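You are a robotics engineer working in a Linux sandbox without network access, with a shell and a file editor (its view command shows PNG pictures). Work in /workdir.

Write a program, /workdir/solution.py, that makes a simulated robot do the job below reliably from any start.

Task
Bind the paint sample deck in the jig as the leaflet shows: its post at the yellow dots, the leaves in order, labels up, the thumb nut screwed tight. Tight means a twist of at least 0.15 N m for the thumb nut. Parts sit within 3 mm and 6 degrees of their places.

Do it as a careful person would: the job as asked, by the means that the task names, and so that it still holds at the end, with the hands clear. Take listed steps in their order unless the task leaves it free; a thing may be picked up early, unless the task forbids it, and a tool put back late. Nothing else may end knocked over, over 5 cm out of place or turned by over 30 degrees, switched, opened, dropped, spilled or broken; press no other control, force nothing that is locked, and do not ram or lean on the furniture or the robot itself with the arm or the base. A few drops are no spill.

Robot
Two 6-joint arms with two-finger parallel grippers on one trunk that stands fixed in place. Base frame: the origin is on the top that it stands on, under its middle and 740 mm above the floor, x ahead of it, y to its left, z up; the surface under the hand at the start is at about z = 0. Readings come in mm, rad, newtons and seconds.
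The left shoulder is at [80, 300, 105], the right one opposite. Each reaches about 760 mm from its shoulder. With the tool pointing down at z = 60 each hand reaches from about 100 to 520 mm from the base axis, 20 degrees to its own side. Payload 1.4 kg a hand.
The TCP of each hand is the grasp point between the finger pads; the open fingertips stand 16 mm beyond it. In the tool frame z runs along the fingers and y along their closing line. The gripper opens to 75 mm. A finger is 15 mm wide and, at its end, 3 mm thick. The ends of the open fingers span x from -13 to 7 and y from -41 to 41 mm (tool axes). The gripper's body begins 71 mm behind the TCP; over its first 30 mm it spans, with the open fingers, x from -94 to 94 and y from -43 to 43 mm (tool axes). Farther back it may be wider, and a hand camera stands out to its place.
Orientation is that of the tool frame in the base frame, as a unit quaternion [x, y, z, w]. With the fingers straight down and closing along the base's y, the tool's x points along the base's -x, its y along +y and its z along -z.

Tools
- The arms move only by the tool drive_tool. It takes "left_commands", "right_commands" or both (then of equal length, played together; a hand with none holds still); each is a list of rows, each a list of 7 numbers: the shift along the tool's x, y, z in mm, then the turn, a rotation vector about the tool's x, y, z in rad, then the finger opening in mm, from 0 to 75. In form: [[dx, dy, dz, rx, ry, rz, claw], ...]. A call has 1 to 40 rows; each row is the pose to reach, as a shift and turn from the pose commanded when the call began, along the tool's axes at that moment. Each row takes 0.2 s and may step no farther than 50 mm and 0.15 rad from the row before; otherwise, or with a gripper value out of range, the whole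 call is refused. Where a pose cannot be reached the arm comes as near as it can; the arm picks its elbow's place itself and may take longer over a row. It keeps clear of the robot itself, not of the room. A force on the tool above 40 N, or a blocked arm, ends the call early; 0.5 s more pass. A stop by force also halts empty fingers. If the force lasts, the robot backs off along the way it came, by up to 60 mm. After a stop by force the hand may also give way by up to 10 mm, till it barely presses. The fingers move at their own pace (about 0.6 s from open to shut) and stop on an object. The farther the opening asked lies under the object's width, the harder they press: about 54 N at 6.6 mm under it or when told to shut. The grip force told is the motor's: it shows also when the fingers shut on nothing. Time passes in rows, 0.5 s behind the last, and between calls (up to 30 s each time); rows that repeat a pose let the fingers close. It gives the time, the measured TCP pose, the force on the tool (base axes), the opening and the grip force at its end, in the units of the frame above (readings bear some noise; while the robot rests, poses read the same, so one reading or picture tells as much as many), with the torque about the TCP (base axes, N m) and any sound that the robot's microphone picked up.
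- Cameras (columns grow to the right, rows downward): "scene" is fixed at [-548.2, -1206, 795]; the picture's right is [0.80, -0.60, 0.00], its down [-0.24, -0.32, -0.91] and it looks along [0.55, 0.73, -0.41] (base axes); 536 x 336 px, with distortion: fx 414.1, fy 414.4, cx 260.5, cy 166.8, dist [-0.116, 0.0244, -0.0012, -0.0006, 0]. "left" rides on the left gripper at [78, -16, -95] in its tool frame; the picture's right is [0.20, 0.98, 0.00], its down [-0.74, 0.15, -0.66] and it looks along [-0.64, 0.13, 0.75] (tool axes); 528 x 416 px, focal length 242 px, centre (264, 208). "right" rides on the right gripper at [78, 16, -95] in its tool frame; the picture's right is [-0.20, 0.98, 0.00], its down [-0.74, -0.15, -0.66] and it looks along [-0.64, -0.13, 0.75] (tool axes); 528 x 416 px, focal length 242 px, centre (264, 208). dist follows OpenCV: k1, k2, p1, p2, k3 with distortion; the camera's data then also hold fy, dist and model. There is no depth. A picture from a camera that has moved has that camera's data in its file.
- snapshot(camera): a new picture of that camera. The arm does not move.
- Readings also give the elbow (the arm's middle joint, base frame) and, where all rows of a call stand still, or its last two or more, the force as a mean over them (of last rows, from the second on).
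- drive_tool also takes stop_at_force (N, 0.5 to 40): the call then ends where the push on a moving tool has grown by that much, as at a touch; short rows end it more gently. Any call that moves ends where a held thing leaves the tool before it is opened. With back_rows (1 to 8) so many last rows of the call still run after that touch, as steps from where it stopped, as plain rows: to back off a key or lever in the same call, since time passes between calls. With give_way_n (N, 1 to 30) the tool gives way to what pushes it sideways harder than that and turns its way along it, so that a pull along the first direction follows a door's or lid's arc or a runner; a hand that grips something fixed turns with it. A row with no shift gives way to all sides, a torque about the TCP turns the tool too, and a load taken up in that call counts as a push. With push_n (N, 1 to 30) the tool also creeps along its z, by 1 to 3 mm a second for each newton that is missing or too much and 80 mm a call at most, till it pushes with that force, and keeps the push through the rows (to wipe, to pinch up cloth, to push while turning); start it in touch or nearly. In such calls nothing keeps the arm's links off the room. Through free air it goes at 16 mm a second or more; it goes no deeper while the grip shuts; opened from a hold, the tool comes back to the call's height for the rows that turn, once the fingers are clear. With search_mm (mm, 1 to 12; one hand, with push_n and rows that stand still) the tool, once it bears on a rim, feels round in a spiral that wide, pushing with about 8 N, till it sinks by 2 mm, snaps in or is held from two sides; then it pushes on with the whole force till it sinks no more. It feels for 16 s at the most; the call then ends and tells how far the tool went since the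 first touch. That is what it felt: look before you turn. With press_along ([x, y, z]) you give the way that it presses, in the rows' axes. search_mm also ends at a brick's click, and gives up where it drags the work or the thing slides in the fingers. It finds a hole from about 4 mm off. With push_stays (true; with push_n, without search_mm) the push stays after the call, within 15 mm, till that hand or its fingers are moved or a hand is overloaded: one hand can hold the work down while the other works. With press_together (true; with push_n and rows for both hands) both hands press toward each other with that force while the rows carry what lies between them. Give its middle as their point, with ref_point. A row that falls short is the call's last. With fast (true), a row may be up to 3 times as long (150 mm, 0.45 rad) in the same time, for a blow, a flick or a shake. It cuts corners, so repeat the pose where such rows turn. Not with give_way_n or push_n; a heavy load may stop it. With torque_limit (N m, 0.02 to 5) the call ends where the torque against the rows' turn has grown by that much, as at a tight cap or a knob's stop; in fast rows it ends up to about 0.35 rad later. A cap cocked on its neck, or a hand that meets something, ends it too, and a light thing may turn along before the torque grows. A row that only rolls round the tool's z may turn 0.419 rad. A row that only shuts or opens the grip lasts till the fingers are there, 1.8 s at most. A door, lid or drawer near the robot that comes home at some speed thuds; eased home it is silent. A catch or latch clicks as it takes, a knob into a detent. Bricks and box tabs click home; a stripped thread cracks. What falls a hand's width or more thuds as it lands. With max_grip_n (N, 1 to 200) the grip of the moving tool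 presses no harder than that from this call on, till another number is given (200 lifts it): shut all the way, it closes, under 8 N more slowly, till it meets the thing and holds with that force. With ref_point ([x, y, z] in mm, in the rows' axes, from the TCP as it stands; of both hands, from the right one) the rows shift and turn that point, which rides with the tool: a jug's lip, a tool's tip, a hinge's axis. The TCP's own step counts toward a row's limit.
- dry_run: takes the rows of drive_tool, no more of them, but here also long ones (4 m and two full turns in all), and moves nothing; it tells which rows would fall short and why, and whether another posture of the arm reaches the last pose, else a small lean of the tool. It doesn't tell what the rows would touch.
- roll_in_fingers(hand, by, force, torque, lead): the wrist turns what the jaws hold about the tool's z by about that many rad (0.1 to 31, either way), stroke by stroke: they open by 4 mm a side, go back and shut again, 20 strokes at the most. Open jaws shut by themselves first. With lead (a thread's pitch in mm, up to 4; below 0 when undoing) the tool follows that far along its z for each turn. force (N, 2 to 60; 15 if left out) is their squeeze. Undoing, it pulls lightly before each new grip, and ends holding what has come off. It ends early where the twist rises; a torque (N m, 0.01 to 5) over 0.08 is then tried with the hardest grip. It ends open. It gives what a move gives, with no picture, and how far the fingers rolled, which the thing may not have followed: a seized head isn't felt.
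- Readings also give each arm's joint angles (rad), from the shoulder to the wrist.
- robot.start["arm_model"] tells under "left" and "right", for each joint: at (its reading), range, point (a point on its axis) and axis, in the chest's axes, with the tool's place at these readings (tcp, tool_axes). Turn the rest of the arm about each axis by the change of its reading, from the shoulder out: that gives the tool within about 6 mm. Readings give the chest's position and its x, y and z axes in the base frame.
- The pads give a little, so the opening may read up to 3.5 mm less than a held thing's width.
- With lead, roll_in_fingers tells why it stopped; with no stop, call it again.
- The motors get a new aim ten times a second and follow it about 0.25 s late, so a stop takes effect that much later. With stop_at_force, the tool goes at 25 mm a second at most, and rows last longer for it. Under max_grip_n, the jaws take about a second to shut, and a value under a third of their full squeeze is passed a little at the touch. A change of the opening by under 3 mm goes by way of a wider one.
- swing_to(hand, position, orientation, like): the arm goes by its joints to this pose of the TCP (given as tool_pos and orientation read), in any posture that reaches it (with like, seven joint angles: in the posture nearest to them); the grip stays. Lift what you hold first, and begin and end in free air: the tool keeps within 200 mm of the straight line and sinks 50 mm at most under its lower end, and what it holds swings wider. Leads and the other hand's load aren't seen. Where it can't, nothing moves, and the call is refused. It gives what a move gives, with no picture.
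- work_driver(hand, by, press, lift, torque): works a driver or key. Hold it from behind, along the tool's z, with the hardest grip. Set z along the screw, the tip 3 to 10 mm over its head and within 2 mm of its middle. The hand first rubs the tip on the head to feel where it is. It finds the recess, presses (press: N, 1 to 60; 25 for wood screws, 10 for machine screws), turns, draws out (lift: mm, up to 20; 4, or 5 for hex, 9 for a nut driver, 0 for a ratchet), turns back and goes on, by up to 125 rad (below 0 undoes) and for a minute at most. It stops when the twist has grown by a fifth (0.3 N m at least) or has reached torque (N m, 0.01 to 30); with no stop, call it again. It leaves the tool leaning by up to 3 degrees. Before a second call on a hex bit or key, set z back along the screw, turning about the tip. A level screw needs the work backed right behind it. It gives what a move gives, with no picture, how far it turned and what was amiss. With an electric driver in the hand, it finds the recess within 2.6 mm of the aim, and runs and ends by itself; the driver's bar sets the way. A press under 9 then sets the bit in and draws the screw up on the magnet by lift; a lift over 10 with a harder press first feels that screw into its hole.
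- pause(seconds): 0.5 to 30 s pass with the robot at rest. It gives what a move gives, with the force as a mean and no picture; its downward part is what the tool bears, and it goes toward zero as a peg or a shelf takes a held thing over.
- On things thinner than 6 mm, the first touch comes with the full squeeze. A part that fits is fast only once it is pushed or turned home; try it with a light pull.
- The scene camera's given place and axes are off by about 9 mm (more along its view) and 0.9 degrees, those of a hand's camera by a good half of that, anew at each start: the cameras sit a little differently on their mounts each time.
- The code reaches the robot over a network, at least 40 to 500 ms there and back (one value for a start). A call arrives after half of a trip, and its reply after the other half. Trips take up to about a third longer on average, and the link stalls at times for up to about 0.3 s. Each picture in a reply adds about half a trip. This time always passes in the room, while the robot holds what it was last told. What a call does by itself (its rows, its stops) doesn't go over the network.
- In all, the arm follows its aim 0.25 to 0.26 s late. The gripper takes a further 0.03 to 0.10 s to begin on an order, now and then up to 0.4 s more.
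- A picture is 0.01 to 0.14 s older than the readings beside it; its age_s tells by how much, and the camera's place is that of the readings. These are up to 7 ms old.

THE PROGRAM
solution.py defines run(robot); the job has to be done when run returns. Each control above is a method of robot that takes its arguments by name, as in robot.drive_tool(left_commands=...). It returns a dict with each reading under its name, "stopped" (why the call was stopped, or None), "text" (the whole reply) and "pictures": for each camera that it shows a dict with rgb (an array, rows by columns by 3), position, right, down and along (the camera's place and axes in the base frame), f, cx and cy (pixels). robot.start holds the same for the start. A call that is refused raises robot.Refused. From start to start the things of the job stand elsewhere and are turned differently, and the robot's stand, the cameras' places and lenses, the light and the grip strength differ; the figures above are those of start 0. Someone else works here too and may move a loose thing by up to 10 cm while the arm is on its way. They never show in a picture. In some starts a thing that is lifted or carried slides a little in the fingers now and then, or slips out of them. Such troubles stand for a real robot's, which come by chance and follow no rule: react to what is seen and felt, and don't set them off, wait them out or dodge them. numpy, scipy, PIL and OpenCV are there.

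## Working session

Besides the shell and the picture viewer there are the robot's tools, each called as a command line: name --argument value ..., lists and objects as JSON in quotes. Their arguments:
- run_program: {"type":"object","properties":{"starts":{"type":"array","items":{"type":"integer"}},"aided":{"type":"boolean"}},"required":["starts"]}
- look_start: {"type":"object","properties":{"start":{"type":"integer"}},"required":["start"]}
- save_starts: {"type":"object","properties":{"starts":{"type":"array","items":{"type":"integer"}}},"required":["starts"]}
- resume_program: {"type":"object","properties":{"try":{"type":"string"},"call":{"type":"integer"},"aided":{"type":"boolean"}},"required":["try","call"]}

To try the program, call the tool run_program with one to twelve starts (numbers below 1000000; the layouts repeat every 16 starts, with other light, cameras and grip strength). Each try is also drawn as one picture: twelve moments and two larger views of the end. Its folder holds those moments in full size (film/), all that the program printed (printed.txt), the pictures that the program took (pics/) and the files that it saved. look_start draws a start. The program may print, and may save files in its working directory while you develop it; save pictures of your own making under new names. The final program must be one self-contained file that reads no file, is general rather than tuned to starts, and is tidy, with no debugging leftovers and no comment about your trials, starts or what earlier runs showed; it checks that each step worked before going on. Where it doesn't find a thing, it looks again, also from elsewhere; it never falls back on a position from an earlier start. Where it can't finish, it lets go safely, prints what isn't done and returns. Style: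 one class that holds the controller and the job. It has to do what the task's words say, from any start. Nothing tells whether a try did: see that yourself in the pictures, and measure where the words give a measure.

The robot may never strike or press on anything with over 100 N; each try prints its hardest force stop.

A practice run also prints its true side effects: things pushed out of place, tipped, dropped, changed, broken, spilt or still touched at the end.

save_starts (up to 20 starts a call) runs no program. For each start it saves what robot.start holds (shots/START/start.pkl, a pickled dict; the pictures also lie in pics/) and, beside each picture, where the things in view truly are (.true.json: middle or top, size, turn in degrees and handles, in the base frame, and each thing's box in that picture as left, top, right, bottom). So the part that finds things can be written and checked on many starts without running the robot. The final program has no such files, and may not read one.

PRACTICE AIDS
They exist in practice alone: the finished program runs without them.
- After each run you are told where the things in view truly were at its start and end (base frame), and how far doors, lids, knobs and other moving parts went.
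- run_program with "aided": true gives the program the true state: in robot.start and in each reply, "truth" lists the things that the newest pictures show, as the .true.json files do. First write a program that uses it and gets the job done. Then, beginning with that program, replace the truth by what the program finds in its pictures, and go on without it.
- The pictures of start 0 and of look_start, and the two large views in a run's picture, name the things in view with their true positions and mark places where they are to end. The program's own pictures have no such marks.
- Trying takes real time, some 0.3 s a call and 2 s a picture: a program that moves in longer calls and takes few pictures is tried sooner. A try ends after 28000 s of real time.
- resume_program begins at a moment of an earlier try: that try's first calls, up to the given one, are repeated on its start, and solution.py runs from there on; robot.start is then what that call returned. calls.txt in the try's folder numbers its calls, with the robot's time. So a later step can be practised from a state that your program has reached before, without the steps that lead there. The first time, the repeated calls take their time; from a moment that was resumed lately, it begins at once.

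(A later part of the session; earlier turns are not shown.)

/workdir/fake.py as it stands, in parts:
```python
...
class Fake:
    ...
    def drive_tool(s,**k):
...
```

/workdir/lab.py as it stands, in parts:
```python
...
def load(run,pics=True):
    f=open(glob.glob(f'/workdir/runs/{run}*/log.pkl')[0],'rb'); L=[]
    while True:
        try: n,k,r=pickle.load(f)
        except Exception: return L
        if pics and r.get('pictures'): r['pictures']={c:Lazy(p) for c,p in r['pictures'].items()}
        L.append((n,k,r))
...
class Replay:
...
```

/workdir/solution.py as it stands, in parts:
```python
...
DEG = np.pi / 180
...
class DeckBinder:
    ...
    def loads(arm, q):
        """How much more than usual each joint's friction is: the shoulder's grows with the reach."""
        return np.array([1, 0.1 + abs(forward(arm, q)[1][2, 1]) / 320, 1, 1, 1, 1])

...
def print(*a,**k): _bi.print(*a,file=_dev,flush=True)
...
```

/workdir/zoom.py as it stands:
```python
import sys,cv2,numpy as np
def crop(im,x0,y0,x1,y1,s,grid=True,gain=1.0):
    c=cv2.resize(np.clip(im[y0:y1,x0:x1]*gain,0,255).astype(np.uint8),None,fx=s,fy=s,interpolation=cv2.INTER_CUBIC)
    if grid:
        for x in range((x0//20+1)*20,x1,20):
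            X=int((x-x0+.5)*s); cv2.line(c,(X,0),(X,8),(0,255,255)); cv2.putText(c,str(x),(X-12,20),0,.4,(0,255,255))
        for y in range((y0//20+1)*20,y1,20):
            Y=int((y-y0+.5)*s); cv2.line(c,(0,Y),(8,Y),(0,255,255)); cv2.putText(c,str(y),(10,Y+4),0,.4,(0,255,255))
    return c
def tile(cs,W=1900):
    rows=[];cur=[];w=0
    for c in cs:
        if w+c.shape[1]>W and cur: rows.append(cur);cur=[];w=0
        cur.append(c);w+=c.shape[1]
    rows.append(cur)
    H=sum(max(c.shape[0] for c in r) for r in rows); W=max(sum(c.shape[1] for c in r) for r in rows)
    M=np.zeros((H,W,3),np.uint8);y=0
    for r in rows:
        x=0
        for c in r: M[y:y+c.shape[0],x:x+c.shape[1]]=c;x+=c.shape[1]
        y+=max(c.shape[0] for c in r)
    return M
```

```bash
cd /workdir && sed -n '/^red leaf call/,$p' runs/028_start342/dev.txt | cut -c1-150 | head -60
```

```text
red leaf call 206 t 339 cpu 19
  plan left -7 10 [302.12 232.58  21.41] 0 [19.  0. -5.] 19.0
    215 lifted 111/96/87 121/92/92 - [-28.1 176.4  -2.8] [ 0.   0.3 -6.5] [302.0, 232.0, 46.0] -97.0
  grip [-0.7  0.3  0.2 -0.1 -0.2 -0.4] 45.1 in hand [-0.3  0.1  1.2  0.   0.2 -0.1] 0.96
    217 aside 111/97/72 70/82/94 52/75/100 [-2.2 61.6 22.7] [-0.2 -0.3 -0.6] [327.0, 112.0, 90.0] -91.0
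    219 over 111/100/74 62/98/99 - [-1.9  0.6  9.6] [ 0.   0.1 -0.3] [327.0, 51.0, 77.0] -91.0
    228 aim 111/100/70 58/100/96 - [-0.1 -0.7  5.2] [ 0.3  0.5 -0.1] [329.0, 49.0, 73.0] -90.0
        miss [-0.7 -0.2]
    230 sunk 111/95/86 66/93/100 - [-0.9  0.1 -8. ] [ 1.3  1.8 -0.1] [328.0, 50.0, 61.0] -90.0
    234 done 136/97/92 144/92/55 29/100/100 [-0.7  0.8  4.1] [-0.2 -1.7  0.1] [328.0, 50.0, 52.0] -90.0
  plan left 0 10 [328.74  50.16  53.02] 2 [19.  0. -5.] 19.0
    244 lifted 113/100/74 66/98/99 - [-1.   1.1 31.5] [ 0.2 -1.6  0.1] [328.0, 51.0, 79.0] -90.0
  grip [ 0.1  0.3 -0.7  0.1  0.   0.1] 45.4 in hand [ 0.1  0.1 -0.6 -0.1  0.  -0.1] 1.0
    246 aside 112/100/72 60/80/22 52/86/100 [-1.8 58.  22.1] [ 0.4 -0.2 -0.3] [328.0, 108.0, 89.0] -90.0
Trouble: the jig isn't where it was.
   at 246
    254 aside 113/100/73 83/79/26 50/88/100 [ 1.6 62.9 22.3] [ 0.  -0.1 -0.3] [331.0, 113.0, 89.0] -90.0
Trouble: the jig isn't where it was.
   at 254
    262 aside 113/100/74 84/66/25 52/80/100 [ 0.7 61.7 23.6] [ 0.2  0.  -0.1] [330.0, 112.0, 91.0] -90.0
Trouble: the jig isn't where it was.
   at 262
    270 aside 113/100/68 78/75/26 52/78/100 [-1.2 64.4 20.2] [ 0.   0.  -0.2] [329.0, 115.0, 88.0] -90.0
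Trouble: the jig isn't where it was.
   at 270
    278 aside 113/100/75 84/69/26 52/82/100 [ 1.2 61.6 22.7] [ 0.   0.1 -0.3] [331.0, 112.0, 90.0] -90.0
Trouble: the jig isn't where it was.
   at 278
    286 aside 113/100/75 74/85/33 52/82/100 [-1.2 60.6 24.3] [ 0.1  0.  -0.3] [328.0, 111.0, 91.0] -90.0
Trouble: the jig isn't where it was.
   at 286
    294 aside 113/99/74 83/77/27 52/73/100 [-2.  63.6 23.2] [0.3 0.1 0. ] [328.0, 113.0, 90.0] -90.0
Trouble: the jig isn't where it was.
   at 294
    302 aside 113/100/68 78/82/26 52/84/100 [-2.9 64.  20.3] [ 0.1  0.2 -0.1] [327.0, 114.0, 87.0] -90.0
Trouble: the jig isn't where it was.
   at 302
    310 aside 113/100/75 82/76/27 52/82/100 [-1.2 62.4 21.9] [ 0.2  0.1 -0.2] [329.0, 112.0, 89.0] -90.0
Trouble: the jig isn't where it was.
   at 310
    318 aside 113/100/74 78/79/28 52/84/100 [-2.8 62.8 21.3] [ 0.   0.  -0.2] [327.0, 113.0, 88.0] -90.0
Trouble: the jig isn't where it was.
   at 318
    326 aside 113/100/72 80/80/26 52/82/100 [-3.4 65.3 21.3] [ 0.1  0.1 -0.2] [327.0, 115.0, 88.0] -90.0
Trouble: the jig isn't where it was.
   at 326
    334 aside 113/100/75 83/72/27 50/84/100 [ 1.8 61.8 21.6] [ 0.1  0.2 -0.1] [331.0, 112.0, 89.0] -90.0
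Trouble: the jig isn't where it was.
   at 334
    342 aside 113/100/70 81/81/26 52/82/100 [-0.6 64.7 20.6] [ 0.2  0.2 -0.3] [329.0, 115.0, 88.0] -90.0
Trouble: the jig isn't where it was.
   at 342
    350 aside 113/100/77 73/72/26 50/80/100 [-0.9 61.1 21.9] [ 0.1  0.2 -0.2] [328.0, 112.0, 90.0] -90.0
Trouble: the jig isn't where it was.
   at 350
    358 aside 113/100/74 81/79/27 50/80/100 [ 1.5 63.6 21. ] [ 0.1  0.1 -0.5] [332.0, 114.0, 88.0] -90.0
Trouble: the jig isn't where it was.
   at 358
    366 aside 113/100/71 77/77/27 50/78/100 [ 1.3 61.  19.1] [ 0.2  0.4 -0.4] [330.0, 112.0, 88.0] -90.0
Trouble: the jig isn't where it was.
```

```bash
cd /workdir && cat ov.py | head -40; cat calls.py; timeout 120 python3 ov.py 028_start342:217 028_start342:246 2>&1 | tail -5
```

```text
from lab import *
# ov.py run:call ... : believed poses before the picture (cyan) of due part, jig, post; true pose (magenta) of the due part
ims=[]; s=1.25
for a in sys.argv[1:]:
    if ':' in a: run,a=a.split(':')
    c=int(a); b,arm,v,tr=at(run,c); tc=inverse(b.camera(arm))
    im=overlay(v,[(t.shape,tc@b.placed(t)) for t in (b.due,b.jig,b.post) if t.base is not None and (t.parent is not b.jig or b.jig.base is not None)],s)
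    cv2.putText(im,f'{run[-3:]}:{c}',(5,18),0,.6,(0,255,255),2); ims.append(im)
n=3 if len(ims)>4 else 2
while len(ims)%n: ims.append(0*ims[0])
cv2.imwrite('v/a.png',np.vstack([np.hstack(ims[i:i+n]) for i in range(0,len(ims),n)]))
from lab import *
# calls.py run a b [arm]
L=load(sys.argv[1],False); nm=sys.argv[4] if len(sys.argv)>4 else 'left'
for c in range(int(sys.argv[2]),int(sys.argv[3])+1):
    n,k,r=L[c]
    if nm+'_tool_pos' not in r: print(c,n,r.get('refused','')); continue
    rows=k.get(nm+'_commands',[]); T=DeckBinder.read_pose(r,nm)
    print(c,n[:5],len(rows),np.round(rows[-1],2) if rows else '',r[nm+'_tool_pos'],'h%.1f t%.1f'%(heading_of(T)/DEG%360-180,180-tilt_of(T)/DEG),'F',r[nm+'_wrist_force'],'M',r[nm+'_wrist_torque'][2],'w',r[nm+'_width'],(r['stopped'] or '')[:40])
```

```bash
cd /workdir && cat lab.py; sed -n '/^yellow leaf call/,/^orange/p' runs/028_start337/dev.txt | cut -c1-150 | head -40
```

```text
import pickle,glob,json,sys,time
open('/tmp/all.py','w').write(''.join(open(_f).read() for _f in sorted(glob.glob('/workdir/src/*.py')))); exec(compile(open('/tmp/all.py').read(),'/tmp/all.py','exec'))
from zoom import crop,tile
np.set_printoptions(precision=2,suppress=True,linewidth=200)
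class Lazy(dict):
    def __getitem__(s,k):
        v=dict.__getitem__(s,k); return cv2.imdecode(np.frombuffer(v,np.uint8),1) if k=='rgb' else v
def load(run,pics=True):
    f=open(glob.glob(f'/workdir/runs/{run}*/log.pkl')[0],'rb'); L=[]
    while True:
        try: n,k,r=pickle.load(f)
        except Exception: return L
        if pics and r.get('pictures'): r['pictures']={c:Lazy(p) for c,p in r['pictures'].items()}
        L.append((n,k,r))
def binder(L): return DeckBinder(SimpleNamespace(start=L[0][2]))
def show(rgb,s=1,gamma=.8): return cv2.resize((255*(np.asarray(rgb)[::-1,::-1,::-1]/255)**gamma).astype(np.uint8),None,fx=s,fy=s,interpolation=cv2.INTER_CUBIC)
def overlay(v,items,s=2,gamma=.8,box=None):
    im=cv2.resize((255*(v.rgb[...,::-1]/255)**gamma).astype(np.uint8),None,fx=s,fy=s,interpolation=cv2.INTER_CUBIC)
    for it in items:
        sh,T=it[:2]
        if len(it)>2 and it[2] is not None: i,good=it[2].index,it[2].good
        else: i=visible_edges(v,sh,T); good=np.ones(len(i))*2
        for u,g in zip(project(v,carry(T,sh.point[i])),good): cv2.circle(im,tuple(((u+.5)*s*16-8).astype(int)),12,[(0,0,255),(0,255,0),(255,255,0)][int(g)],-1,cv2.LINE_AA,4)
    im=im[::-1,::-1]
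    if box is not None: im=im[max(0,int(box[1]*s)):int(box[3]*s),max(0,int(box[0]*s)):int(box[2]*s)]
    return im.copy()
def first(f):
    r=pickle.load(open(f+'/log.pkl','rb'))[2]
    for p in r['pictures'].values(): p['rgb']=cv2.imdecode(np.frombuffer(p['rgb'],np.uint8),1)
    return r
NAMES={'binding jig':'jig','black washer':'washer'}
def truth_of(L):
    T={}
    for n,k,r in L:
        tr=r.get('truth') or []
        for t in (tr['things'] if isinstance(tr,dict) else tr): T[NAMES.get(t['name'],t['name'].replace(' sample',''))]=t
    return T
def true_pose(t,name):
    x,y,z=t['centre']; h=(t['yaw']+90)*DEG
    if name=='jig': return flat(x,y,0,h)
    return flat(x,y,{'back cover':z-16.5,'thumb nut':z+6.5}.get(name,z+1),h)
class Replay:
    class Refused(Exception): pass
    class End(BaseException): pass
    def __init__(s,L,stop=10**9): s.L=L; s.start=L[0][2]; s.n=0; s.stop=stop; s.last={}; s.truth={}; s.t=0
    def __getattr__(s,name):
        def call(**k):
            if s.n+1>=len(s.L) or s.n>=s.stop: raise s.End()
            s.n+=1; n,kw,r=s.L[s.n]
            if n!=name: print('DIVERGED at',s.n,n,name); raise s.End()
            s.t=r.get('time_s',s.t); tr=r.get('truth') or []; s.truth.update({t['name']:t for t in (tr['things'] if isinstance(tr,dict) else tr)}); s.last={**s.last,**r}; return r
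        return call
def replay(run,stop=10**9,quiet=True,src=None):
    """re-runs the try's own program on its log up to call stop; gives the binder and the log"""
    import io,contextlib,os
    L=load(run); code=open(src or glob.glob(f'/workdir/runs/{run}*/solution.py')[0]).read(); g={'__name__':'sol'}; exec(compile(code.replace("open('dev.txt','w')","__import__('sys').stdout" if not quiet else "open('/dev/null','w')"),'sol','exec'),g); R=Replay(L,stop); g['Logger']=lambda r:r; box=[]
    init=g['DeckBinder'].__init__
    def grab(s,r): box.append(s); init(s,r)
    g['DeckBinder'].__init__=grab
    if 'restore' in g:
        rs=g['restore']
        def grab2(*a): box.append(rs(*a)); return box[-1]
        g['restore']=grab2
    with contextlib.redirect_stdout(io.StringIO() if quiet else sys.stdout):
        try: g['run'](R)
        except (Replay.End,SystemExit): pass
    return box[0],L

def freeze(b):
    d=dict(b.__dict__); d.pop('robot'); keep=[(a,a.view) for a in b.arms]; sh=[(t,t.shape,t.probes) for t in b.things]
    for a in b.arms: a.view=None
    for t in b.things: t.shape=None
    s=pickle.dumps(d)
    for a,v in keep: a.view=v
    for t,x,p in sh: t.shape=x
    return s
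def thaw(s):
    b=DeckBinder.__new__(DeckBinder); b.__dict__.update(pickle.loads(s))
    for t,(n,shape,probes) in zip(b.things,THINGS):
        t.shape=shape
        if t is not b.jig: t.probes=probes
    b.jig.shape=jig_shape(min(9,len(b.stack))); return b
_cache={}
def states(run):
    """binder states just before each snapshot of a run (cached), and its log"""
    import os,io,contextlib
    if run in _cache: return _cache[run]
    L=load(run); f='/tmp/st_%s.pkl'%run
    if not os.path.exists(f):
        S={}; box=[]
        class Rec(Replay):
            def __getattr__(s,name):
                c=Replay.__getattr__(s,name)
                def call(**k):
                    if name=='snapshot': S[s.n+1]=freeze(box[0]); __import__('gc').collect()
                    return c(**k)
                return call
        code=open(glob.glob(f'/workdir/runs/{run}*/solution.py')[0]).read(); g={'__name__':'sol'}; exec(compile(code.replace("open('dev.txt','w')","open('/dev/null','w')"),'sol','exec'),g); R=Rec(L,int(os.environ.get('STOP',10**9))); g['Logger']=lambda r:r
        init=g['DeckBinder'].__init__
        def grab(s,r): box.append(s); init(s,r)
        g['DeckBinder'].__init__=grab
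        if 'restore' in g:
            rs=g['restore']
            def grab2(*a): box.append(rs(*a)); return box[-1]
            g['restore']=grab2
        try: g['run'](R)
        except (Replay.End,SystemExit): pass
        pickle.dump(S,open(f,'wb'))
    _cache[run]=pickle.load(open(f,'rb')),L
    return _cache[run]
def at(run,c):
    """binder before picture c, the arm, the view and the truth so far"""
    S,L=states(run); b=thaw(S[c]); arm=b.arms[L[c][1]['camera']=='right']; return b,arm,b.picture(arm,L[c][2]),truth_of(L[:c+1])
def surveys():
    """(run, call, binder, view, truth) for all cached survey pictures"""
    for run,L,tr in pickle.load(open('/tmp/survey.pkl','rb')):
        for n,k,r in L:
            if r.get('pictures'): r['pictures']={c:Lazy(p) for c,p in r['pictures'].items()}
        b=binder(L)
        for a in b.arms: b.picture(a,L[0][2])
        for c,(n,k,r) in enumerate(L):
            if 'left_tool_pos' in r: b.take_readings(r)
            if n=='snapshot':
                st=b.state.copy(),b.spread.copy(); yield run,c,b,b.picture(b.arms[k['camera']=='right'],r),tr
                b.state,b.spread=st
                for t in b.things: t.base=None
yellow leaf call 216 t 264 cpu 23
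  plan right -90 10 [ 522.1  -213.23   20.83] 0 [19.  0. -5.] 19.0
    228 lifted 115/100/77 - - [ 144.7 -319.     7.5] [  0.1  -0.6 -89.7] [529.0, -213.0, 50.0] 180.0
  grip [-0.9  1.7 -0.7  0.3 -0.6  0.2] 44.9 in hand [-1.  -0.3 -3.9 -0.4 -0.5  0.4] 1.0
    231 aside 115/100/91 103/82/95 - [  6.9 -63.4  20.5] [-0.3 -0.4 -0.8] [336.0, -13.0, 88.0] -91.0
    233 over 115/100/85 68/97/97 - [5.1 0.6 8. ] [-0.3 -0.2 -0.4] [335.0, 51.0, 75.0] -91.0
    242 aim 115/100/91 76/92/94 - [ 4.3 -0.8  7. ] [-1.8  1.9 -0.5] [334.0, 49.0, 76.0] -91.0
        miss [ 3.9 -1.3]
    251 aim 115/100/90 64/96/96 - [2.3 1.3 3.5] [-1.1  1.1 -0.2] [332.0, 51.0, 72.0] -90.0
        miss [2.  0.9]
    260 aim 115/100/88 66/100/98 - [ 2.1 -0.1  5.6] [-0.2  1.   0. ] [332.0, 50.0, 74.0] -90.0
        miss [ 1.7 -0.6]
    262 sunk 115/99/90 64/96/94 - [ 3.8  0.1 -0.7] [-0.8  1.5 -0.1] [333.0, 50.0, 68.0] -90.0
  MISS [-0.39  0.05  0.31]
    264 up 115/100/90 63/92/100 - [ 6.5  3.1 13.9] [ 0.8  0.  -0.1] [336.0, 53.0, 81.0] -90.0
    273 aim 115/99/91 63/98/95 - [2.9 1.7 5.1] [-0.6  1.1 -0.2] [332.0, 52.0, 73.0] -90.0
        miss [1.6 0.7]
    282 aim 115/100/91 62/98/97 - [2.7 2.2 8.2] [-0.5  1.4 -0.1] [332.0, 52.0, 77.0] -90.0
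        miss [1.3 1. ]
    291 aim 115/99/92 69/97/97 - [ 4.3 -0.3  7.9] [-1.2  1.3 -0.3] [334.0, 50.0, 76.0] -91.0
        miss [ 2.9 -1.4]
    293 sunk 115/100/92 66/96/92 - [ 6.   1.2 -0.5] [-1.8  1.4 -0.3] [335.0, 51.0, 68.0] -91.0
  MISS [-0.28  0.04  0.22]
    295 up 114/99/91 63/95/100 - [ 8.4  3.6 10.6] [-0.4  0.3 -0.3] [338.0, 54.0, 78.0] -91.0
    304 aim 115/99/92 68/94/94 - [0.6 0.5 4.5] [-0.9  0.8 -0.1] [330.0, 50.0, 73.0] -90.0
        miss [1.3 0.2]
    313 aim 115/100/90 61/96/95 - [1.3 1.5 5.1] [-0.6  0.8 -0.2] [331.0, 51.0, 73.0] -90.0
        miss [1.9 1.2]
    322 aim 115/99/92 65/98/97 - [1.2 0.7 5. ] [-0.4  0.8  0. ] [331.0, 50.0, 73.0] -90.0
        miss [1.8 0.4]
    324 sunk 115/100/91 62/98/94 - [ 3.   2.2 -0.6] [-0.7  1.1 -0.1] [332.0, 52.0, 68.0] -90.0
  MISS [-0.27  0.04  0.21]
    326 up 115/100/92 60/83/100 - [ 4.8  4.4 12.3] [ 0.7 -0.1 -0.1] [334.0, 54.0, 79.0] -90.0
    335 aim 114/99/89 64/98/94 - [2.4 0.9 8.8] [ 0.   0.6 -0.2] [332.0, 51.0, 76.0] -90.0
        miss [1.5 1.7]
    344 aim 114/100/90 64/98/97 - [ 3.  -0.4  8.6] [ 0.3  1.5 -0.2] [332.0, 49.0, 77.0] -90.0
        miss [2.  0.3]
    353 aim 114/98/91 67/98/97 - [ 2.2 -0.5  4.1] [-0.6  1.  -0.1] [332.0, 49.0, 73.0] -90.0
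        miss [1.3 0.3]
    355 sunk 114/98/91 63/98/94 - [ 4.1  1.  -0.4] [-1.   1.  -0.2] [334.0, 51.0, 68.0] -90.0
```

View /workdir/v/a.png

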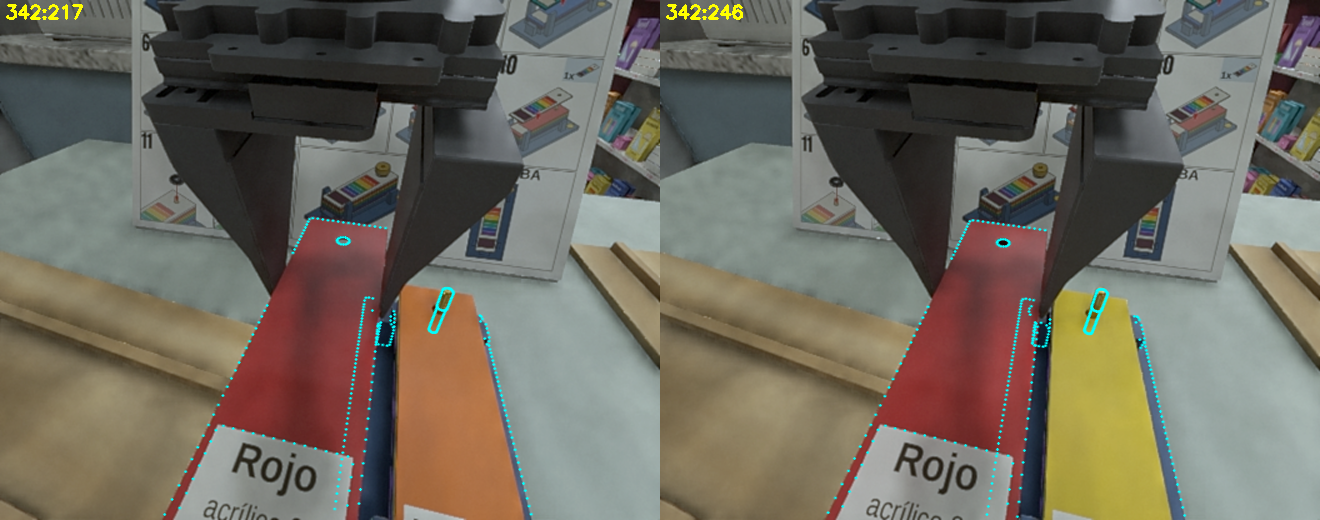

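```bash
cd /workdir && cat > t37.py <<'E'
from lab import *
# t37.py run a b arm : joint moves asked vs. got in the settle steps
import io,contextlib
run,a,bb,nm=sys.argv[1],int(sys.argv[2]),int(sys.argv[3]),sys.argv[4]
L=load(run); code=open(glob.glob(f'/workdir/runs/{run}*/solution.py')[0]).read(); g={'__name__':'sol'}
exec(compile(code.replace("open('dev.txt','w')","open('/dev/null','w')"),'sol','exec'),g); R=Replay(L,bb); g['Logger']=lambda r:r
D=g['DeckBinder']; fo=D.follow
def follow(s,arm,P,*x,**k):
    q0=arm.q.copy(); n0=R.n; l0=arm.lag.copy(); r=fo(s,arm,P,*x,**k)
    if n0+1>=a and arm.name==nm: print(R.n,len(P),'ask',(P[-1]-q0)/DEG,'got',(arm.q-q0)/DEG,'lag',arm.lag/DEG)
    if R.n in (a,bb-1,bb-2): print('band',arm.band.ravel()/DEG,'loads',s.loads(arm,arm.q)[1],'q',arm.q/DEG,'play',s.state[arm.slots[12:18]]/DEG)
    return r
D.follow=follow
try: g['run'](R)
except Replay.End: pass
E
timeout 300 python3 t37.py 028_start337 232 284 right
```

```text
232 7 ask [  6.2   11.76 -16.54   5.48   0.19   5.51] got [  5.86  13.04 -18.26   5.9    0.54   5.49] lag [ 0.58 -0.92  1.32 -0.19 -0.34  0.25]
band [-0.23 -0.73 -0.39 -0.23 -0.35 -0.31  0.24  0.24  0.72  0.22  0.    0.23] loads 1.4844688549712601 q [49.67 40.88 54.38 73.83 96.65 53.99] play [-0.17 -0.07 -0.01 -0.01 -0.06 -0.05]
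234 2 ask [ 0.    0.3   0.    0.68 -1.18 -0.2 ] got [-0.21  1.41 -0.9   0.95 -0.64 -0.31] lag [ 0.36 -1.11  1.35 -0.16 -0.81 -0.06]
235 2 ask [ 0.   -0.68  0.    0.43 -0.51  0.  ] got [-0.11  0.22 -1.57  1.25 -0.08  0.  ] lag [ 0.2  -1.69  2.03 -0.78 -0.76 -0.02]
236 2 ask [ 0.    0.08  0.    0.42 -0.45  0.17] got [-0.1   0.85 -0.92  0.89 -0.09  0.17] lag [ 0.15 -1.02  1.55 -0.5  -0.76  0.11]
237 2 ask [ 0.   -0.38  0.    0.24 -0.61 -0.14] got [-0.11  0.   -1.14  0.84 -0.39 -0.1 ] lag [ 0.16 -1.38  1.65 -0.7  -0.67 -0.17]
238 2 ask [ 0.    0.15  0.39  0.   -0.48 -0.13] got [-0.13  1.01 -1.19  0.55 -0.3  -0.09] lag [ 0.17 -1.32  2.02 -0.87 -0.65 -0.16]
239 2 ask [ 0.   -0.59  0.85  0.   -0.5  -0.17] got [ 0.03  0.   -0.06  0.15  0.08  0.03] lag [ 0.01 -1.68  1.46 -0.51 -1.05 -0.3 ]
240 2 ask [ 0.   -0.49  0.71  0.   -0.59 -0.19] got [-0.02  0.   -0.03  0.02 -0.   -0.02] lag [ 0.02 -1.66  1.41 -0.3  -1.13 -0.29]
241 2 ask [ 0.82 -0.46  0.74  0.    0.81  0.29] got [ 0.33 -0.09 -0.12  0.31  0.68  0.17] lag [ 0.62 -1.59  1.62 -0.53 -0.07  0.21]
243 2 ask [ 0.45 -0.91  1.91 -1.13  0.    0.12] got [ 0.17  0.14  1.27 -0.73  0.11  0.2 ] lag [ 0.46 -2.3   1.5  -0.61 -0.45  0.01]
244 2 ask [ 0.34 -1.46  1.45 -1.03  0.    0.  ] got [ 0.02 -0.77  0.91 -0.64 -0.11 -0.11] lag [ 0.52 -2.11  1.45 -0.68 -0.32  0.08]
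245 2 ask [ 0.29 -1.12  1.31 -1.    0.    0.  ] got [ 0.04 -0.35  0.5  -0.72 -0.02 -0.1 ] lag [ 0.5  -2.28  1.75 -0.63 -0.38  0.08]
246 2 ask [ 0.25 -1.08  1.35 -0.69  0.    0.  ] got [ 0.04 -0.07 -0.16  0.23  0.01  0.04] lag [ 0.47 -2.61  2.52 -1.33 -0.42 -0.06]
247 2 ask [ 0.21 -0.21  0.    0.26  0.    0.  ] got [-0.03 -0.23  0.46 -0.15  0.06 -0.15] lag [ 0.51 -1.72  0.64  0.14 -0.48  0.09]
248 2 ask [ 0.25 -0.88  1.23 -0.92  0.    0.22] got [ 0.09 -0.16  0.59 -0.49  0.11  0.19] lag [ 0.45 -2.36  1.77 -0.89 -0.55  0.08]
249 2 ask [ 0.2  -0.97  1.09 -0.79  0.    0.  ] got [ 0.01 -0.64  0.92 -0.63 -0.13 -0.11] lag [ 0.48 -2.03  1.33 -0.69 -0.32  0.09]
250 2 ask [ 0.16 -0.25  0.    0.    0.    0.24] got [ 0.05  0.07 -0.16 -0.39  0.08  0.14] lag [ 0.4  -2.01  0.93 -0.06 -0.48  0.13]
252 2 ask [ 0.   -0.52  0.54  0.   -0.39  0.  ] got [-0.18 -0.56  0.88 -0.12 -0.3  -0.15] lag [ 0.36 -1.62  0.74 -0.18 -0.71  0.13]
253 2 ask [ 0.   -0.55  0.76 -0.76  0.    0.18] got [-0.07 -0.33  0.71 -0.93  0.14  0.01] lag [ 0.24 -1.78  1.02 -0.35 -0.62  0.21]
254 2 ask [ 0.   -0.35  0.27  0.   -0.16  0.  ] got [-0.08 -0.21  0.43  0.09 -0.2   0.07] lag [ 0.22 -1.67  0.72 -0.42 -0.56 -0.05]
255 2 ask [ 0.   -0.22  0.   -0.22  0.    0.  ] got [-0.05  0.03 -0.28 -0.64  0.01 -0.1 ] lag [ 0.19 -1.72  0.75 -0.03 -0.42  0.05]
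256 2 ask [ 0.   -0.57  0.82  0.   -0.14  0.  ] got [-0.02 -0.29  0.75 -0.23 -0.11 -0.  ] lag [ 0.15 -1.74  0.83  0.02 -0.58 -0.02]
257 2 ask [ 0.   -0.44  0.35  0.   -0.1   0.  ] got [-0.08  0.07 -0.2   0.2  -0.09  0.05] lag [ 0.2  -1.94  1.25 -0.41 -0.52 -0.09]
258 2 ask [ 0.   -0.21  0.    0.26 -0.2  -0.15] got [ 0.   -0.22 -0.47  0.26 -0.08 -0.47] lag [ 0.13 -1.47  1.05 -0.17 -0.6   0.17]
259 2 ask [ 0.    0.    0.49  0.   -0.11  0.32] got [-0.22  0.12  0.19  0.08 -0.13  0.16] lag [ 0.33 -1.3   1.04 -0.34 -0.45  0.23]
261 10 ask [0.   2.04 0.   0.   0.   0.  ] got [-0.12  1.47 -0.95  0.38 -0.04 -0.08] lag [ 0.23  0.13  1.3  -0.67 -0.26  0.09]
263 9 ask [ 0.   -1.72  0.    0.    0.    0.  ] got [-0.01 -1.46 -0.89 -0.01  0.18 -0.01] lag [ 0.11 -1.99  1.24 -0.28 -0.48  0.02]
265 2 ask [0.82 0.45 1.37 0.   0.5  0.35] got [0.38 0.57 0.93 0.12 0.44 0.18] lag [ 0.71 -0.88  1.16 -0.41 -0.1   0.26]
266 2 ask [0.43 0.   0.26 0.   0.   0.25] got [ 0.14 -0.04 -0.01  0.04 -0.15  0.04] lag [ 0.62 -1.04  1.   -0.36 -0.11  0.33]
267 2 ask [0.26 0.13 0.2  0.   0.   0.17] got [-0.02  0.09 -0.18  0.09 -0.   -0.02] lag [ 0.64 -0.82  1.09 -0.4  -0.25  0.33]
268 2 ask [0.28 0.24 0.   0.21 0.   0.18] got [ 0.13  0.15 -0.42  0.38  0.09  0.13] lag [ 0.52 -0.82  0.95 -0.37 -0.39  0.21]
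269 2 ask [ 0.    0.31  0.    0.16 -0.55  0.  ] got [-0.14  0.54 -1.12  0.47 -0.25 -0.01] lag [ 0.4  -1.18  1.62 -0.57 -0.74  0.1 ]
270 2 ask [ 0.    0.    0.75  0.   -0.25  0.  ] got [-0.06  0.09  0.04 -0.13 -0.01 -0.06] lag [ 0.28 -1.35  1.43 -0.3  -0.72  0.12]
271 2 ask [ 0.   -0.33  0.86  0.   -0.23  0.  ] got [-0.12 -0.04  0.45 -0.02 -0.14  0.02] lag [ 0.32 -1.79  1.21 -0.34 -0.59  0.04]
272 2 ask [ 0.   -0.28  0.43  0.   -0.13  0.  ] got [-0.04 -0.04  0.09 -0.06 -0.01 -0.04] lag [ 0.24 -1.76  1.13 -0.31 -0.6   0.09]
274 2 ask [ 0.   -0.28  0.41  0.   -0.23  0.  ] got [-0.03  0.04 -0.19  0.14 -0.   -0.03] lag [ 0.21 -1.85  1.38 -0.51 -0.7   0.09]
275 2 ask [ 0.    0.13  0.    0.34 -0.29  0.  ] got [-0.02  0.1  -0.23  0.21 -0.09 -0.01] lag [ 0.2  -1.05  0.89 -0.2  -0.69  0.07]
276 2 ask [ 0.    0.15  0.    0.3  -0.25 -0.12] got [-0.01 -0.09 -0.25  0.18  0.02 -0.02] lag [ 0.18 -0.88  0.79 -0.18 -0.77 -0.15]
277 2 ask [ 0.    0.37  0.    0.32 -0.29 -0.11] got [-0.02  0.15 -0.51  0.24 -0.25 -0.23] lag [ 0.18 -0.9   1.03 -0.21 -0.57  0.07]
278 2 ask [ 0.    0.15  0.64  0.   -0.07  0.15] got [ 0.02  0.01  0.27 -0.11  0.01  0.25] lag [ 0.15 -0.98  1.2  -0.21 -0.58  0.07]
279 2 ask [ 0.    0.    0.51  0.   -0.09  0.  ] got [-0.03 -0.    0.23  0.26 -0.06 -0.01] lag [ 0.19 -1.26  1.11 -0.58 -0.51  0.07]
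280 2 ask [ 0.    0.24  0.    0.   -0.06  0.09] got [-0.01  0.01 -0.78  0.03  0.   -0.04] lag [ 0.18 -0.91  1.36 -0.44 -0.52  0.25]
281 2 ask [ 0.    0.24  0.7   0.   -0.08 -0.13] got [ 0.    0.24 -0.03  0.2   0.02 -0.1 ] lag [ 0.16 -1.14  1.52 -0.58 -0.54 -0.05]
283 2 ask [ 0.    0.16  0.47  0.   -0.12  0.  ] got [ 0.01  0.06  0.68 -0.25 -0.04  0.15] lag [ 0.16 -1.08  0.66 -0.16 -0.51 -0.11]
band [-0.23 -1.2  -0.39 -0.48 -0.55 -0.07  0.56 -0.69  1.14 -0.23 -0.05  0.21] loads 1.4796683775547608 q [49.08 42.71 51.9  76.13 94.96 53.62] play [-0.17 -0.07 -0.01 -0.01 -0.07 -0.05]
284 2 ask [ 0.    0.    0.    0.   -0.09 -0.4 ] got [-0.01 -0.11 -0.44 -0.02  0.11 -0.39] lag [ 0.17 -1.21  0.89 -0.28 -0.63 -0.01]
```

```bash
cd /workdir && timeout 300 python3 t37.py 028_start337 1 232 right | awk '{print}' | sed -e 's/ask.*lag/lag/' | head -90
```

```text
band [-0.24 -0.6  -0.5  -0.32 -0.32 -0.31  0.24  0.6   0.5   0.32  0.32  0.31] loads 0.5857215635205136 q [ 13.69 -15.   106.53  83.46  89.85   4.06] play [-0.12 -0.02 -0.02 -0.02 -0.02  0.  ]
3 5 lag [ 0.44 -0.81  0.45  0.34  0.26  0.46]
5 5 lag [ 0.17 -0.59  0.48  0.51  0.25  0.17]
7 9 lag [-0.2   0.63 -0.6   0.48 -0.32 -0.37]
9 15 lag [-0.3  -0.44  0.37  0.47 -0.25  0.31]
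12 27 lag [-0.09  0.09 -0.09  0.19  0.15 -0.59]
15 17 lag [-0.57  0.71 -0.75 -0.55  0.21  0.13]
17 5 lag [-0.31  0.38  0.85 -0.65 -0.24 -0.1 ]
19 6 lag [-0.04  0.74  0.36 -0.56  0.07  0.06]
21 4 lag [-0.1  -0.83 -0.8   0.46  0.   -0.1 ]
23 19 lag [ 0.2   0.17  0.25  0.07 -0.7  -0.3 ]
25 4 lag [-0.22 -1.42  1.26 -0.07  0.29 -0.33]
27 2 lag [-0.22 -0.08  0.89 -0.66  0.22 -0.02]
28 2 lag [-0.06 -0.08 -0.47 -0.13  0.14  0.06]
29 7 lag [-0.17 -0.81  0.04 -0.2  -0.21  0.12]
31 2 lag [-0.13  0.53  0.06 -0.56 -0.18 -0.22]
32 2 lag [-0.06  0.5   0.02 -0.34 -0.03  0.29]
33 2 lag [-0.02  0.3   0.29 -0.55 -0.01  0.23]
34 2 lag [-0.06  0.44 -0.59 -0.02 -0.01  0.19]
36 7 lag [ 0.1   1.43 -0.62  0.31 -0.02 -0.05]
37 3 lag [-0.22 -0.47  0.65 -0.95  0.07 -0.24]
39 6 lag [-0.1  -1.22  0.14 -0.19 -0.06 -0.16]
41 2 lag [-0.01 -0.31 -0.46 -0.    0.23  0.01]
42 2 lag [-0.02 -0.35 -0.   -0.25  0.08  0.14]
44 6 lag [-0.02  1.28  0.01 -0.19  0.05  0.11]
45 4 lag [-0.32  0.82  1.43 -1.46 -0.18  0.28]
47 6 lag [-0.08 -1.16 -0.31  0.   -0.03  0.06]
49 2 lag [-0.05 -0.6   0.17 -0.09 -0.37  0.27]
50 2 lag [-0.02  0.32 -0.27  0.03 -0.44  0.2 ]
51 2 lag [ 0.03 -0.06 -0.16 -0.11 -0.3  -0.18]
53 7 lag [ 0.06  1.17 -0.25  0.26 -0.05  0.06]
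54 3 lag [-0.29  0.57  0.19 -1.35 -0.14 -0.48]
56 6 lag [-0.02 -1.18  0.14 -0.28 -0.06 -0.01]
58 6 lag [ 0.26  0.73 -0.94  0.67 -0.67 -0.29]
60 14 lag [-0.17  0.5   0.46 -0.44 -0.02 -0.13]
61 6 lag [-0.28  0.38  0.66 -0.65  0.29 -0.16]
63 6 lag [-0.02 -0.88 -0.19  0.08 -0.03 -0.2 ]
65 5 lag [-0.22 -0.75  0.5  -0.41 -0.51 -0.42]
67 5 lag [-0.22  0.34  0.63 -0.63 -0.45 -0.31]
69 7 lag [-0.09  0.63  0.54 -0.65 -0.52 -0.27]
71 4 lag [-0.14 -1.07 -0.36  0.2  -0.14  0.08]
73 11 lag [ 0.24  0.65 -0.86  0.65  0.21  0.16]
75 4 lag [-0.24 -0.86  0.   -0.04 -0.3  -0.23]
77 2 lag [-0.24 -0.42 -0.12 -0.27 -0.07 -0.2 ]
78 2 lag [-0.23 -0.45  0.26 -0.24 -0.18  0.1 ]
79 8 lag [-0.16 -1.3   0.96 -0.9  -0.11  0.26]
81 2 lag [-0.05  0.72 -0.39  0.1  -0.07 -0.46]
82 2 lag [ 0.01  0.    0.17 -0.27 -0.04 -0.17]
84 7 lag [-0.03  1.23 -0.6   0.56 -0.08 -0.08]
85 3 lag [-0.43 -0.49  0.65 -0.77 -0.5   0.21]
88 6 lag [-0.12  1.09 -1.29  1.   -0.04 -0.08]
99 15 lag [-0.28 -0.29  0.17  0.5   0.38  0.42]
117 16 lag [ 0.34  0.66  0.26 -0.11  0.43  0.48]
119 5 lag [ 0.2   0.48  0.45 -0.47  0.43 -0.01]
121 2 lag [ 0.1  -0.01  0.29 -0.28  0.17  0.01]
122 4 lag [ 0.02  0.58  0.37 -0.34  0.3   0.17]
124 4 lag [-0.04 -0.64 -0.84  0.42  0.    0.13]
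127 17 lag [ 0.38  0.43 -0.59  0.39 -0.26 -0.3 ]
129 7 lag [ 0.18  0.16  0.4  -0.19 -0.    0.02]
131 2 lag [ 0.04  0.63 -0.19  0.27  0.13  0.13]
132 2 lag [ 0.01  0.42  0.15 -0.05  0.04 -0.07]
133 2 lag [ 0.12  0.33 -0.35  0.17  0.15 -0.01]
134 2 lag [ 0.04  0.14 -0.03  0.14  0.13  0.06]
136 9 lag [ 0.1   0.82 -0.53  0.33 -0.03  0.05]
138 8 lag [-0.27 -0.54  0.94 -0.8  -0.55 -0.19]
140 6 lag [-0.03  0.61 -0.3   0.13 -0.14 -0.24]
151 13 lag [-0.66 -0.68  0.63  0.43 -0.56 -0.83]
188 8 lag [ 0.74 -0.38 -0.83  1.31 -0.46  0.33]
191 8 lag [-1.16 -1.16  0.92  0.52 -0.62 -1.38]
218 16 lag [ 0.2  -0.25  1.96 -0.59 -0.05 -0.  ]
220 6 lag [ 0.19 -0.39  0.98 -0.33 -0.31 -0.41]
222 2 lag [ 0.11 -1.57  1.23 -0.49  0.02 -0.34]
223 2 lag [ 0.09 -1.11  0.8  -0.17 -0.06 -0.31]
224 4 lag [-0.12 -2.02  2.54 -1.48 -0.48 -0.49]
225 2 lag [-0.12 -0.72  0.62 -0.3  -0.33 -0.49]
227 4 lag [ 0.07 -0.09  0.53  0.09 -0.23 -0.04]
230 19 lag [ 0.63 -0.28  0.14  0.34 -0.51 -0.18]
band [-0.23 -0.73 -0.39 -0.23 -0.35 -0.31  0.24  0.24  0.72  0.22  0.    0.23] loads 1.3358823756532754 q [43.81 27.84 72.64 67.93 96.11 48.49] play [-0.17 -0.07 -0.01 -0.01 -0.06 -0.05]
232 7 lag [ 0.58 -0.92  1.32 -0.19 -0.34  0.25]
```

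```bash
cd /workdir && cp solution.py /tmp/keep.py && cat > solution.py <<'E'
import numpy as np
def run(robot):
    def R(*rows): return robot.drive_tool(right_commands=[list(r)+[75] for r in rows])
    def cycle(tag):
        R((10,0,-10,0,0,0),(20,0,-20,0,0,0),(20,0,-20,0,0,0)); r=R((-10,0,10,0,0,0),(-20,0,20,0,0,0),(-20,0,20,0,0,0))
        print(tag,r['right_tool_pos'],r['right_orientation']); return r
    print(robot.start['right_tool_pos'])
    cycle('a'); r=cycle('b')
    r=robot.swing_to(hand='left',position=r['left_tool_pos'],orientation=r['left_orientation'],like=r['left_joint angles'])
    cycle('after swing')
    r=robot.drive_tool(left_commands=[[0,0,-10*i,0,0,0,75] for i in range(1,4)],stop_at_force=0.5); print(r['stopped'])
    cycle('after stop')
    r=robot.drive_tool(left_commands=[[0,0,0,0,0,0.1*i,75] for i in range(1,6)],torque_limit=0.02); print(r['stopped'])
    cycle('after tstop')
    r=robot.drive_tool(left_commands=[[0,0,0,0,0,0,60]]*3,max_grip_n=25); print(r['stopped'])
    cycle('after grip')
    r=robot.swing_to(hand='right',position=r['right_tool_pos'],orientation=r['right_orientation'],like=r['right_joint angles']); print(r['right_tool_pos'],r['time_s'])
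    cycle('own swing')
E
```

```text
(no output)
```

run_program --starts '[337]' --aided true

```text
start 337: the program ran to its end; ended at 23 s after 19 calls; force stops 0; side effects: none; picture: runs/029_start337/film.png
truly, at the start (base frame, mm): binding jig middle [330.0, 50.0, 31.0], turned -90.0 degrees; back cover middle [453.0, -213.0, 38.0], turned 180.0 degrees; purple sample leaf middle [309.0, 300.0, 20.0], turned -96.0 degrees; blue sample leaf middle [385.0, -213.0, 20.0], turned 180.0 degrees; teal sample leaf middle [323.0, 435.0, 20.0], turned -96.0 degrees; green sample leaf middle [294.0, 165.0, 20.0], turned -96.0 degrees; yellow sample leaf middle [521.0, -213.0, 20.0], turned 180.0 degrees; orange sample leaf middle [316.0, 368.0, 20.0], turned -96.0 degrees; red sample leaf middle [301.0, 233.0, 20.0], turned -96.0 degrees; front cover middle [317.0, -213.0, 20.0], turned 180.0 degrees; thumb nut middle [151.0, -316.0, 7.0], turned -171.0 degrees; leaf board middle [309.0, 300.0, 9.0], turned -96.0 degrees; cover board middle [385.0, -213.0, 12.0], turned 180.0 degrees; blue printed t-shirt middle [415.0, -437.0, 37.0], its own corners (two of the hem, then the upper outer ends) [[335.0, -445.0, 6.0], [408.0, -429.0, 5.0], [461.0, -537.0, 5.0], [359.0, -367.0, 5.0]], the middle of its top edge [507.0, -461.0, 6.0], 20% lying open; shirt tub middle [420.0, -450.0, 45.0], turned -90.0 degrees; sample deck leaflet middle [549.0, 157.0, 133.0], turned -93.0 degrees
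truly, at the end (base frame, mm): binding jig middle [330.0, 50.0, 31.0], turned -90.0 degrees; back cover middle [453.0, -213.0, 38.0], turned 180.0 degrees; purple sample leaf middle [309.0, 300.0, 20.0], turned -96.0 degrees; blue sample leaf middle [385.0, -213.0, 20.0], turned 180.0 degrees; teal sample leaf middle [323.0, 435.0, 20.0], turned -96.0 degrees; green sample leaf middle [294.0, 165.0, 20.0], turned -96.0 degrees; yellow sample leaf middle [521.0, -213.0, 20.0], turned 180.0 degrees; orange sample leaf middle [316.0, 368.0, 20.0], turned -96.0 degrees; red sample leaf middle [301.0, 233.0, 20.0], turned -96.0 degrees; front cover middle [317.0, -213.0, 20.0], turned 180.0 degrees; thumb nut middle [151.0, -316.0, 7.0], turned -171.0 degrees; leaf board middle [309.0, 300.0, 9.0], turned -96.0 degrees; cover board middle [385.0, -213.0, 12.0], turned 180.0 degrees; blue printed t-shirt middle [415.0, -437.0, 37.0], its own corners (two of the hem, then the upper outer ends) [[335.0, -445.0, 6.0], [408.0, -429.0, 5.0], [461.0, -537.0, 5.0], [359.0, -367.0, 5.0]], the middle of its top edge [507.0, -461.0, 6.0], 20% lying open; shirt tub middle [420.0, -450.0, 45.0], turned -90.0 degrees; sample deck leaflet middle [549.0, 157.0, 133.0], turned -93.0 degrees
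[398.8, -295.6, 124.1]
a [394.7, -295.7, 124.8] [0.001, 1.0, 0.004, -0.009]
b [393.9, -295.9, 124.4] [0.002, 1.0, 0.003, -0.01]
after swing [394.5, -296.1, 125.2] [0.002, 1.0, 0.003, -0.008]
stopped in row 1 (left hand): the force on the tool changed by as much as was asked; the commanded pose now lies on the row's line, as far along as the tool got
after stop [390.6, -295.5, 127.1] [0.001, 1.0, 0.004, -0.012]
None
after tstop [390.2, -295.4, 127.4] [0.001, 1.0, 0.004, -0.011]
None
after grip [389.6, -295.4, 125.9] [0.001, 1.0, 0.003, -0.011]
[389.1, -295.5, 126.5] 20.6
own swing [385.0, -295.8, 128.5] [0.001, 1.0, 0.003, -0.016]
```

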